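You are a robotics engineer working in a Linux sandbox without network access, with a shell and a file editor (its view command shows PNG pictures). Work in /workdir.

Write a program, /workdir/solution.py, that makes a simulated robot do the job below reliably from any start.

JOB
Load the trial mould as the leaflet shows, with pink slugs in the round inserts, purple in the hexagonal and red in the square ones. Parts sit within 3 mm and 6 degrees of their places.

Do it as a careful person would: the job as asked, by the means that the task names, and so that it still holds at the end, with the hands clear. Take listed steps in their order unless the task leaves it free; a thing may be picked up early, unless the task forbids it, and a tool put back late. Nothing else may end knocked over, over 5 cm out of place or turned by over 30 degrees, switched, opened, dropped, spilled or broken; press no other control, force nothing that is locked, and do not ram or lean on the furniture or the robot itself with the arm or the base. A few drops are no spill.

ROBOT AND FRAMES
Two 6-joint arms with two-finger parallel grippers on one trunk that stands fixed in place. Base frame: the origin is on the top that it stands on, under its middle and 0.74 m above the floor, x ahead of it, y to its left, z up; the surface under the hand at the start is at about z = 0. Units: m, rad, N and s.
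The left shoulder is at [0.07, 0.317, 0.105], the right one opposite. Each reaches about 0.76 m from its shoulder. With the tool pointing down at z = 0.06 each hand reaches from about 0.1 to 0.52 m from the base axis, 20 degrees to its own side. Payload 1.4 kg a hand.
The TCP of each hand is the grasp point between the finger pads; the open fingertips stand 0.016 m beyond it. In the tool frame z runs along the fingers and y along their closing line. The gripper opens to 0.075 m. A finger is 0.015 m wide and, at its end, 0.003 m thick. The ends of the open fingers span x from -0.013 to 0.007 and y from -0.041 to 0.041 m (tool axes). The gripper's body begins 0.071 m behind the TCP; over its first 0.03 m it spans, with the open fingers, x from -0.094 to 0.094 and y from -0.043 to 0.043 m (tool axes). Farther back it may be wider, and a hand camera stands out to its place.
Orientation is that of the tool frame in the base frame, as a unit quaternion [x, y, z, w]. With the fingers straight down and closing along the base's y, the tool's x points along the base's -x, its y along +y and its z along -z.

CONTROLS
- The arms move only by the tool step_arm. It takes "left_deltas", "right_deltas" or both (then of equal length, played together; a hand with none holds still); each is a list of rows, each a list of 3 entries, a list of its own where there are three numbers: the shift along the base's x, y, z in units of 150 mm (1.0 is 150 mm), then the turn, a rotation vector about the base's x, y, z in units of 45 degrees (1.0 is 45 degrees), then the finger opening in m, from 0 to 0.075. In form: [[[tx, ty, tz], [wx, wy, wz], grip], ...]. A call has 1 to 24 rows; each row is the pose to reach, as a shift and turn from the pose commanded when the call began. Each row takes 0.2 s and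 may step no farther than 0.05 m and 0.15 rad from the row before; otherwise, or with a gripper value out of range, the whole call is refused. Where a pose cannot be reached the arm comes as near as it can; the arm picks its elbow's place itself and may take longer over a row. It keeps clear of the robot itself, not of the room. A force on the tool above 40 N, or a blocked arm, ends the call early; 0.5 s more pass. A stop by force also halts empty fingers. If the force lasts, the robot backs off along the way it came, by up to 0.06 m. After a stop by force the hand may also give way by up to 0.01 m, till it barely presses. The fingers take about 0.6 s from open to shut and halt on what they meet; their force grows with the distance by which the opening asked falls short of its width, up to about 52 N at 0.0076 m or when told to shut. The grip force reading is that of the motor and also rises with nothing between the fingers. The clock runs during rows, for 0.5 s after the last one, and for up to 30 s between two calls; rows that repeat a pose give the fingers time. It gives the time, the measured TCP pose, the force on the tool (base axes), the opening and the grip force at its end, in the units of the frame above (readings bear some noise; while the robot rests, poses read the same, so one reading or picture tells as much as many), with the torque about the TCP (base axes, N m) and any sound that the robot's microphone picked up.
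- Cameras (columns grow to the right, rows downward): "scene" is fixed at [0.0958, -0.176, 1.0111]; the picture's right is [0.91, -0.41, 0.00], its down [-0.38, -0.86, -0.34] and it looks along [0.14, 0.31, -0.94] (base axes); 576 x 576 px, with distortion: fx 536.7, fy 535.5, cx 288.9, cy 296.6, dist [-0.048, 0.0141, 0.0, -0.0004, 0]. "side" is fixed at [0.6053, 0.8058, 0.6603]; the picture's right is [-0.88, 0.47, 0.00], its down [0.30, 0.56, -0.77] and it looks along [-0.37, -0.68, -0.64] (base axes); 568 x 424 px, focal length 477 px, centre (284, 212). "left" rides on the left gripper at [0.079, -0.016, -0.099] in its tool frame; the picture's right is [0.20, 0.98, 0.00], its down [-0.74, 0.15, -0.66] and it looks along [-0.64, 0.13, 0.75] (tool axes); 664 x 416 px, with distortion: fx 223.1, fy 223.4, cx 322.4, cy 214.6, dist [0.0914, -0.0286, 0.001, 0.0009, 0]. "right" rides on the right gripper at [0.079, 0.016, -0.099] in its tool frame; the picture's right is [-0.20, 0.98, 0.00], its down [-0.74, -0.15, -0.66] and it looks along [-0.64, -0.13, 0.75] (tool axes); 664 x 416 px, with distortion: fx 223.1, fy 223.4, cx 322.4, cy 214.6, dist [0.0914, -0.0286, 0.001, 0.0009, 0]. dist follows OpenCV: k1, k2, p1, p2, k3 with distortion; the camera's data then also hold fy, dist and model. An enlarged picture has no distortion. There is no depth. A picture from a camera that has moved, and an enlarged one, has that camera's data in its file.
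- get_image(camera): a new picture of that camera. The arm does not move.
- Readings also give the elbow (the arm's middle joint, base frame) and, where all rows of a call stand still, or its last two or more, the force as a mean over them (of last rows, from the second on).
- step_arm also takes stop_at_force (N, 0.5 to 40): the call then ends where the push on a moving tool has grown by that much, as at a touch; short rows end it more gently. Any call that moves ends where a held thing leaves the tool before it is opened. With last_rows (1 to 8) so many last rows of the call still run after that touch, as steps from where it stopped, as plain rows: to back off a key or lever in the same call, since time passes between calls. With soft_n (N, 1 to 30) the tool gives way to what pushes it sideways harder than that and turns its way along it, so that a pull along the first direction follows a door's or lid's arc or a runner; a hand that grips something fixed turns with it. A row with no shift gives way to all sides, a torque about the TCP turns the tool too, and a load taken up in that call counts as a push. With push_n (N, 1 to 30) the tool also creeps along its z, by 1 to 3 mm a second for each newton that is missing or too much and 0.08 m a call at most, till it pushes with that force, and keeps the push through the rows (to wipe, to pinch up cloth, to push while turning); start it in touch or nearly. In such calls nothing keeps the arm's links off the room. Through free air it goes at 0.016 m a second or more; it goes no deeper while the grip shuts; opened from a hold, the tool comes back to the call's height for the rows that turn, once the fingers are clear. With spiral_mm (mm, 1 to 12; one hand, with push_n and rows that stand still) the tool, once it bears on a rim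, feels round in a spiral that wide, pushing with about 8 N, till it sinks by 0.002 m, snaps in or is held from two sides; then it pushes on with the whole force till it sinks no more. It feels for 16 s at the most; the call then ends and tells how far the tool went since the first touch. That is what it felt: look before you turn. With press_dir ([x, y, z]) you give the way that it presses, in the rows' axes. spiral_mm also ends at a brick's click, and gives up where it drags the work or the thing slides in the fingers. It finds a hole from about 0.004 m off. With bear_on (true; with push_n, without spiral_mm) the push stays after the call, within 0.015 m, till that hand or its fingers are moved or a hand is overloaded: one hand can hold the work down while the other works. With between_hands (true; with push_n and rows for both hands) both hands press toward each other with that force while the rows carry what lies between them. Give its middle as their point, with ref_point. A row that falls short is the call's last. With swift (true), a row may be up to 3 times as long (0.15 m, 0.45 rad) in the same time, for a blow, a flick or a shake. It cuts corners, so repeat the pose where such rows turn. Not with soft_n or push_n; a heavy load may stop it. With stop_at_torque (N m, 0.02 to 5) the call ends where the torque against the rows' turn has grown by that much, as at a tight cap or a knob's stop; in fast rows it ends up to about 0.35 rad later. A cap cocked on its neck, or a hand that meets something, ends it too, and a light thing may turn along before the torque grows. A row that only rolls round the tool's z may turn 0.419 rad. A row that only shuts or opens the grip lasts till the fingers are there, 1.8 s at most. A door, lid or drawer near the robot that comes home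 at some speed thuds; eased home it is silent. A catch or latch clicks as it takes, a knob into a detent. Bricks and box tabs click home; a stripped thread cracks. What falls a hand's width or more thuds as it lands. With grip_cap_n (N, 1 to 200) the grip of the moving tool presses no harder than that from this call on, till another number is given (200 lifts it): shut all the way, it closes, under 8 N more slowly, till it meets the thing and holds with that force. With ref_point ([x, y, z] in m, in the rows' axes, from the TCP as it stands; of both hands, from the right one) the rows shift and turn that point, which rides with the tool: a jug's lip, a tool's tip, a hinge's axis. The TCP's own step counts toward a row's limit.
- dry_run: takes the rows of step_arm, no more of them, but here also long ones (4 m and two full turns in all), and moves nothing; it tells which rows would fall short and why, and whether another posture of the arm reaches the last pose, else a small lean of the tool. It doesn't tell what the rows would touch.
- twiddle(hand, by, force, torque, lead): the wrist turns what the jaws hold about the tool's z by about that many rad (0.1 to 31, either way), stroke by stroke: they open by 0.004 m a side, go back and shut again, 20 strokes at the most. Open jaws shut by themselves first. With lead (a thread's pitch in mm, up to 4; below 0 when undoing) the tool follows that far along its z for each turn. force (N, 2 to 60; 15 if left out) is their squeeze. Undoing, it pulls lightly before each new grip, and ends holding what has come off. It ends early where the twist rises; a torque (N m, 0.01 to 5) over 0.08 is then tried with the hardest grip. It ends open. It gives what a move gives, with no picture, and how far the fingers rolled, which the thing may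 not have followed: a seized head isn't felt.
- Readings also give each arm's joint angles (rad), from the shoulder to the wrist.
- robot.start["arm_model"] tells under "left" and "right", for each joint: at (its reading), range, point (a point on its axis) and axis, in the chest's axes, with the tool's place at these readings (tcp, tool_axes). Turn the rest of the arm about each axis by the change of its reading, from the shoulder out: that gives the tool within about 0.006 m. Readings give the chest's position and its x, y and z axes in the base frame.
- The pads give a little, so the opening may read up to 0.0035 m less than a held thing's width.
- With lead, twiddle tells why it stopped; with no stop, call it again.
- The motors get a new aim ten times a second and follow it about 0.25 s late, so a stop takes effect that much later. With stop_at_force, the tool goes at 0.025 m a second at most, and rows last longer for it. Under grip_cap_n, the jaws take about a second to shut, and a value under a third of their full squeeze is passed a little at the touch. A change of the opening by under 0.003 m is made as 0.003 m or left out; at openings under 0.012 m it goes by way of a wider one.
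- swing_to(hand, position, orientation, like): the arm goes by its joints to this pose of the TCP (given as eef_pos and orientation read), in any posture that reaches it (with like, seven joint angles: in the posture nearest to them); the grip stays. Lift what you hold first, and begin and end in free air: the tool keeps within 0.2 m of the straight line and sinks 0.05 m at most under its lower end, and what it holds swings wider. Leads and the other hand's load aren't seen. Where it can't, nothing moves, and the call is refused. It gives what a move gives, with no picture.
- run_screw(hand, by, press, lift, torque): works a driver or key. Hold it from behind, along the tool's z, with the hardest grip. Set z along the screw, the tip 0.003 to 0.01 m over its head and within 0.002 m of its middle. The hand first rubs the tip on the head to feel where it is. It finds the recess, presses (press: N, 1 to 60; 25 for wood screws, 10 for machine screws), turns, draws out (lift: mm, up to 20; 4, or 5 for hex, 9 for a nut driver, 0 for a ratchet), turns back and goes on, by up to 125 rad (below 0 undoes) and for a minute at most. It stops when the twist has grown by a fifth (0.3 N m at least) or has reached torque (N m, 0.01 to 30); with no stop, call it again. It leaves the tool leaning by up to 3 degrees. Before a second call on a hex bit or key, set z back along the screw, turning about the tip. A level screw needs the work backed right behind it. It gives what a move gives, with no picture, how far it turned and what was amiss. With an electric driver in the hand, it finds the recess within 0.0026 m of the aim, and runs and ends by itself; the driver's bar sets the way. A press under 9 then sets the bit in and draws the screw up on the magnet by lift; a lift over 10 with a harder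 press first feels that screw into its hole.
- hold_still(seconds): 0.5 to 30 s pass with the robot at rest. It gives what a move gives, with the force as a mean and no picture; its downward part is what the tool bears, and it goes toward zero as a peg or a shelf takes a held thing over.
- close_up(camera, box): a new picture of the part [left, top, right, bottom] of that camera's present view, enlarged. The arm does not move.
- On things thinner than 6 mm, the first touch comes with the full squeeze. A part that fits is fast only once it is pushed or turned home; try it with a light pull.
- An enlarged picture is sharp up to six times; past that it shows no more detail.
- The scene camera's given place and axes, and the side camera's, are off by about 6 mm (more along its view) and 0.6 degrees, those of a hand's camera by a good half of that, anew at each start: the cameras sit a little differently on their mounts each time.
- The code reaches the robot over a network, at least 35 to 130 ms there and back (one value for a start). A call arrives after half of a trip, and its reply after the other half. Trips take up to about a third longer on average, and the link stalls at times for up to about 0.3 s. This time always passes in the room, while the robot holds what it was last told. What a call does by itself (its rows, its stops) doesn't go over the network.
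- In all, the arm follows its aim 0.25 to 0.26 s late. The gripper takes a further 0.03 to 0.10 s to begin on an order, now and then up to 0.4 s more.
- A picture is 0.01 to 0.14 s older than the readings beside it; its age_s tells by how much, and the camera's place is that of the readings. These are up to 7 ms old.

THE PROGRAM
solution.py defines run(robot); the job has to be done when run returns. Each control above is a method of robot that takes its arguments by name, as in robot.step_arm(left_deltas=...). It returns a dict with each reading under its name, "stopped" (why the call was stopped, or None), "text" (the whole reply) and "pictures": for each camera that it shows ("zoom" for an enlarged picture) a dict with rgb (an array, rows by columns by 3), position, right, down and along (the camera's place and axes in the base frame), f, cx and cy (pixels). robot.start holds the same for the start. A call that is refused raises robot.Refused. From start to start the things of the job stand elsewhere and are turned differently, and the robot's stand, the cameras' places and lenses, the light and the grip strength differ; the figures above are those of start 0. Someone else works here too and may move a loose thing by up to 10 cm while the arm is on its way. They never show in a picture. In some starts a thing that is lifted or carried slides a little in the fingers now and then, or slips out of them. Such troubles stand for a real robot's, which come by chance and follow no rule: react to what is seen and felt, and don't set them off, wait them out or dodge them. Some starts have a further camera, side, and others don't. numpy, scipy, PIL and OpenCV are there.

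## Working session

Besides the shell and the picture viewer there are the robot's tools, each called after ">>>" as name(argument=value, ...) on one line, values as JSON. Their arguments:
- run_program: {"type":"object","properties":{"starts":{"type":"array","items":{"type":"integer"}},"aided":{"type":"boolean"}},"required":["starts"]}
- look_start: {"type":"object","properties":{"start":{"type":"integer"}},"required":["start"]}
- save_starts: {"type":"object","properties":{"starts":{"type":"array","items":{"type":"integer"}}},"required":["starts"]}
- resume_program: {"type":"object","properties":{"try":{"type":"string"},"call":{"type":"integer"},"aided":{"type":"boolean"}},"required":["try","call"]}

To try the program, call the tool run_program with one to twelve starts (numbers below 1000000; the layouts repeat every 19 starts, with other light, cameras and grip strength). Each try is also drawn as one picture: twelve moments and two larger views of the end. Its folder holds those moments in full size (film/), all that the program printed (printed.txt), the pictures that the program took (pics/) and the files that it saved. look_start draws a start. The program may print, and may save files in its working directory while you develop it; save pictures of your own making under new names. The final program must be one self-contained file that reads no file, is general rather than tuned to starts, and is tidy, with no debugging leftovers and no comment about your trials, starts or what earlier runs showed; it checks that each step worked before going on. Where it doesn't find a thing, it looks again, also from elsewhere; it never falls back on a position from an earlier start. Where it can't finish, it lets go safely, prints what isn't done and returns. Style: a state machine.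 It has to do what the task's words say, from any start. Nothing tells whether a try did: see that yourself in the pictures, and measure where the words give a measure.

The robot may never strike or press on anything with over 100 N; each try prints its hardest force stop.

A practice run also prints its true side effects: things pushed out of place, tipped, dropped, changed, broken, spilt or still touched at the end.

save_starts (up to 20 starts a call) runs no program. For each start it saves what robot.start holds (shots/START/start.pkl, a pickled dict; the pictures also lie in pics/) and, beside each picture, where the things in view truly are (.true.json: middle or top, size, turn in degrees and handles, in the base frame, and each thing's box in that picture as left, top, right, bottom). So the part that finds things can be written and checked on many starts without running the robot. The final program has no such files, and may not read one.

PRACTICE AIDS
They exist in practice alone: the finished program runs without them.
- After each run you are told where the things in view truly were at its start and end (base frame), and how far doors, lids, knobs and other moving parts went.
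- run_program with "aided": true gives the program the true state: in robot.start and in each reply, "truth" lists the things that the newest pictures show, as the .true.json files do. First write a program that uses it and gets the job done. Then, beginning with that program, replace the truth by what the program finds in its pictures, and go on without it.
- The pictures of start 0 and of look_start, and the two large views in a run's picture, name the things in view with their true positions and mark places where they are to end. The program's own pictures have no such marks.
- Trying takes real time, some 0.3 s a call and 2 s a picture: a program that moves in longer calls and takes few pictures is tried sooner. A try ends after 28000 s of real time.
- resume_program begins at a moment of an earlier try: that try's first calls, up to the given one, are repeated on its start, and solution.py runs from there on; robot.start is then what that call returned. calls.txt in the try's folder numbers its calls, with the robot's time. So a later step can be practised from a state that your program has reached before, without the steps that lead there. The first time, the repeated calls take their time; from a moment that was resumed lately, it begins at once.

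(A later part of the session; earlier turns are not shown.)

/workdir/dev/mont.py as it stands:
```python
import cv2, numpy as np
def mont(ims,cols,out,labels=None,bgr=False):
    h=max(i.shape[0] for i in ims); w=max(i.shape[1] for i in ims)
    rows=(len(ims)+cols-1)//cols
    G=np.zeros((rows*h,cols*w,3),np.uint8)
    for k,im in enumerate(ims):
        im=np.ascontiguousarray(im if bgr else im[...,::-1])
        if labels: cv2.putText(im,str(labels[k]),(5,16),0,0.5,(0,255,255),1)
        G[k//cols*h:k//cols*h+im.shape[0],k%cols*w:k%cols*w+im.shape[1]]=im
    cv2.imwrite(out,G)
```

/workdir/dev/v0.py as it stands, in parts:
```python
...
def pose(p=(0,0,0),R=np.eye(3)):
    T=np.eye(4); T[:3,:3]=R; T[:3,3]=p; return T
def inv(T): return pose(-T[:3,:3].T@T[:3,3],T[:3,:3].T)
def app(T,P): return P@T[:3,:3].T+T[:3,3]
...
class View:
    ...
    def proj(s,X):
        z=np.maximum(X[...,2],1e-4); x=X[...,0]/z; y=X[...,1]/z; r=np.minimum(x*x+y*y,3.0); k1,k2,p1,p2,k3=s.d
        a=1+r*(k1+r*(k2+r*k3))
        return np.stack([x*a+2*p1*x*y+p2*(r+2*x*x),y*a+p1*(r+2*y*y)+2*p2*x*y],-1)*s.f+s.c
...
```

```bash
cd /workdir
python3 - <<'EOF'
import sys,pickle; sys.path.insert(0,'dev')
from mont import mont
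ims=[]
for st in (0,14):
    L=pickle.load(open(f'runs/005_start{st}/log.pkl','rb'))
    ims+=[l['pic']['rgb'] for l in L if l['tag'] in('fz0.075','fz0.03','fz0.004')]
    print([l['reading'][l['cam']+'_grip_width'] for l in L if l['tag'][:2]=='fz'])
mont(ims,3,'pics/a.png')
EOF
```

```text
[0.075, 0.0499, 0.0299, 0.018, 0.004]
[0.075, 0.05, 0.03, 0.0181, 0.004]
```

View /workdir/pics/a.png

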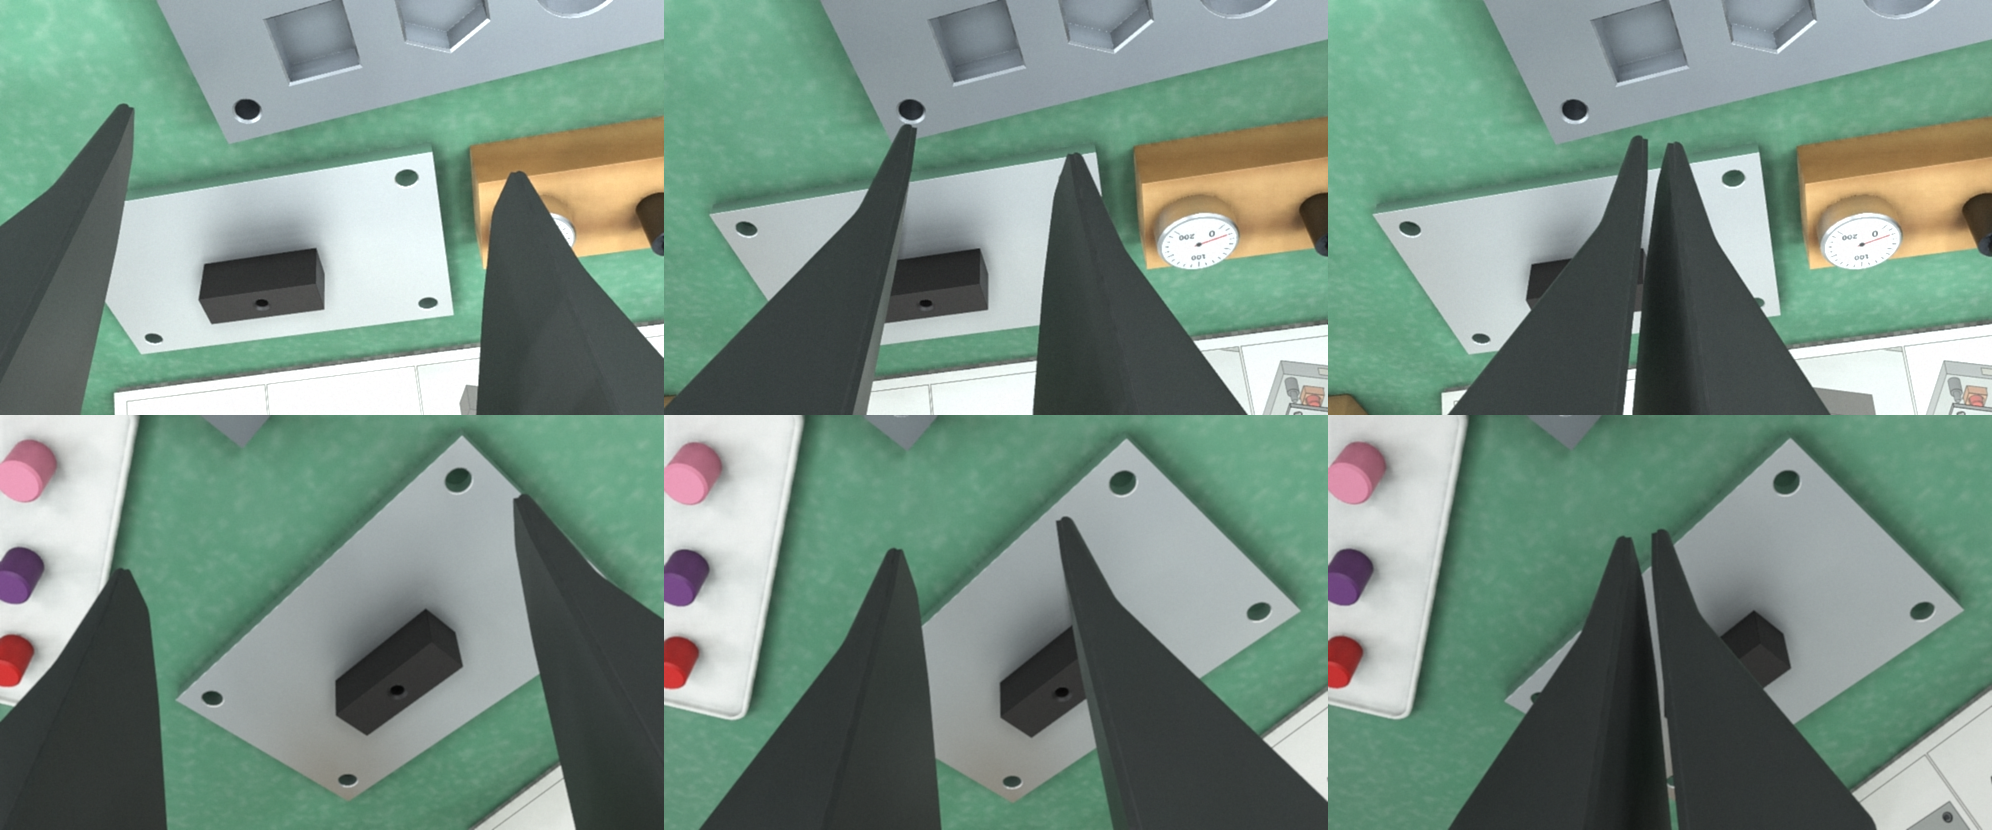

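```bash
cd /workdir; python3 - <<'EOF'
import sys,pickle; sys.path.insert(0,'dev')
from v0 import *; from mont import mont
L=pickle.load(open('runs/004_start1/log.pkl','rb'))
A=[l for l in L if l['tag']=='grip']
ims=[]
for l,y in ((A[1],-0.0375),(A[3],-0.0375),(A[2],0.0375)):
    v=View(l['pic']); r=l['reading']; Tt=pose(r['right_eef_pos'],Rot.from_quat(r['right_orientation']).as_matrix())
    xs=np.arange(0.03,-0.12,-0.00025); zs=np.arange(-0.13,0.04,0.00025)
    X,Z=np.meshgrid(xs,zs); P=np.stack([X,np.full_like(X,y),Z],-1)
    U=v.proj(app(inv(v.T)@Tt,P)).astype(np.float32)
    im=cv2.remap(((v.rgb/255.)**0.6*255).astype(np.uint8),U[...,0],U[...,1],cv2.INTER_CUBIC)
    for x in range(-110,30,10):
        for z in range(-120,40,10): cv2.circle(im,(int((30-x)*4),int((z+130)*4)),3 if x==0 and z==0 else 1,(255,255,0),-1)
    ims.append(im)
mont(ims,3,'pics/a.png')
EOF
```

```text
(no output)
```

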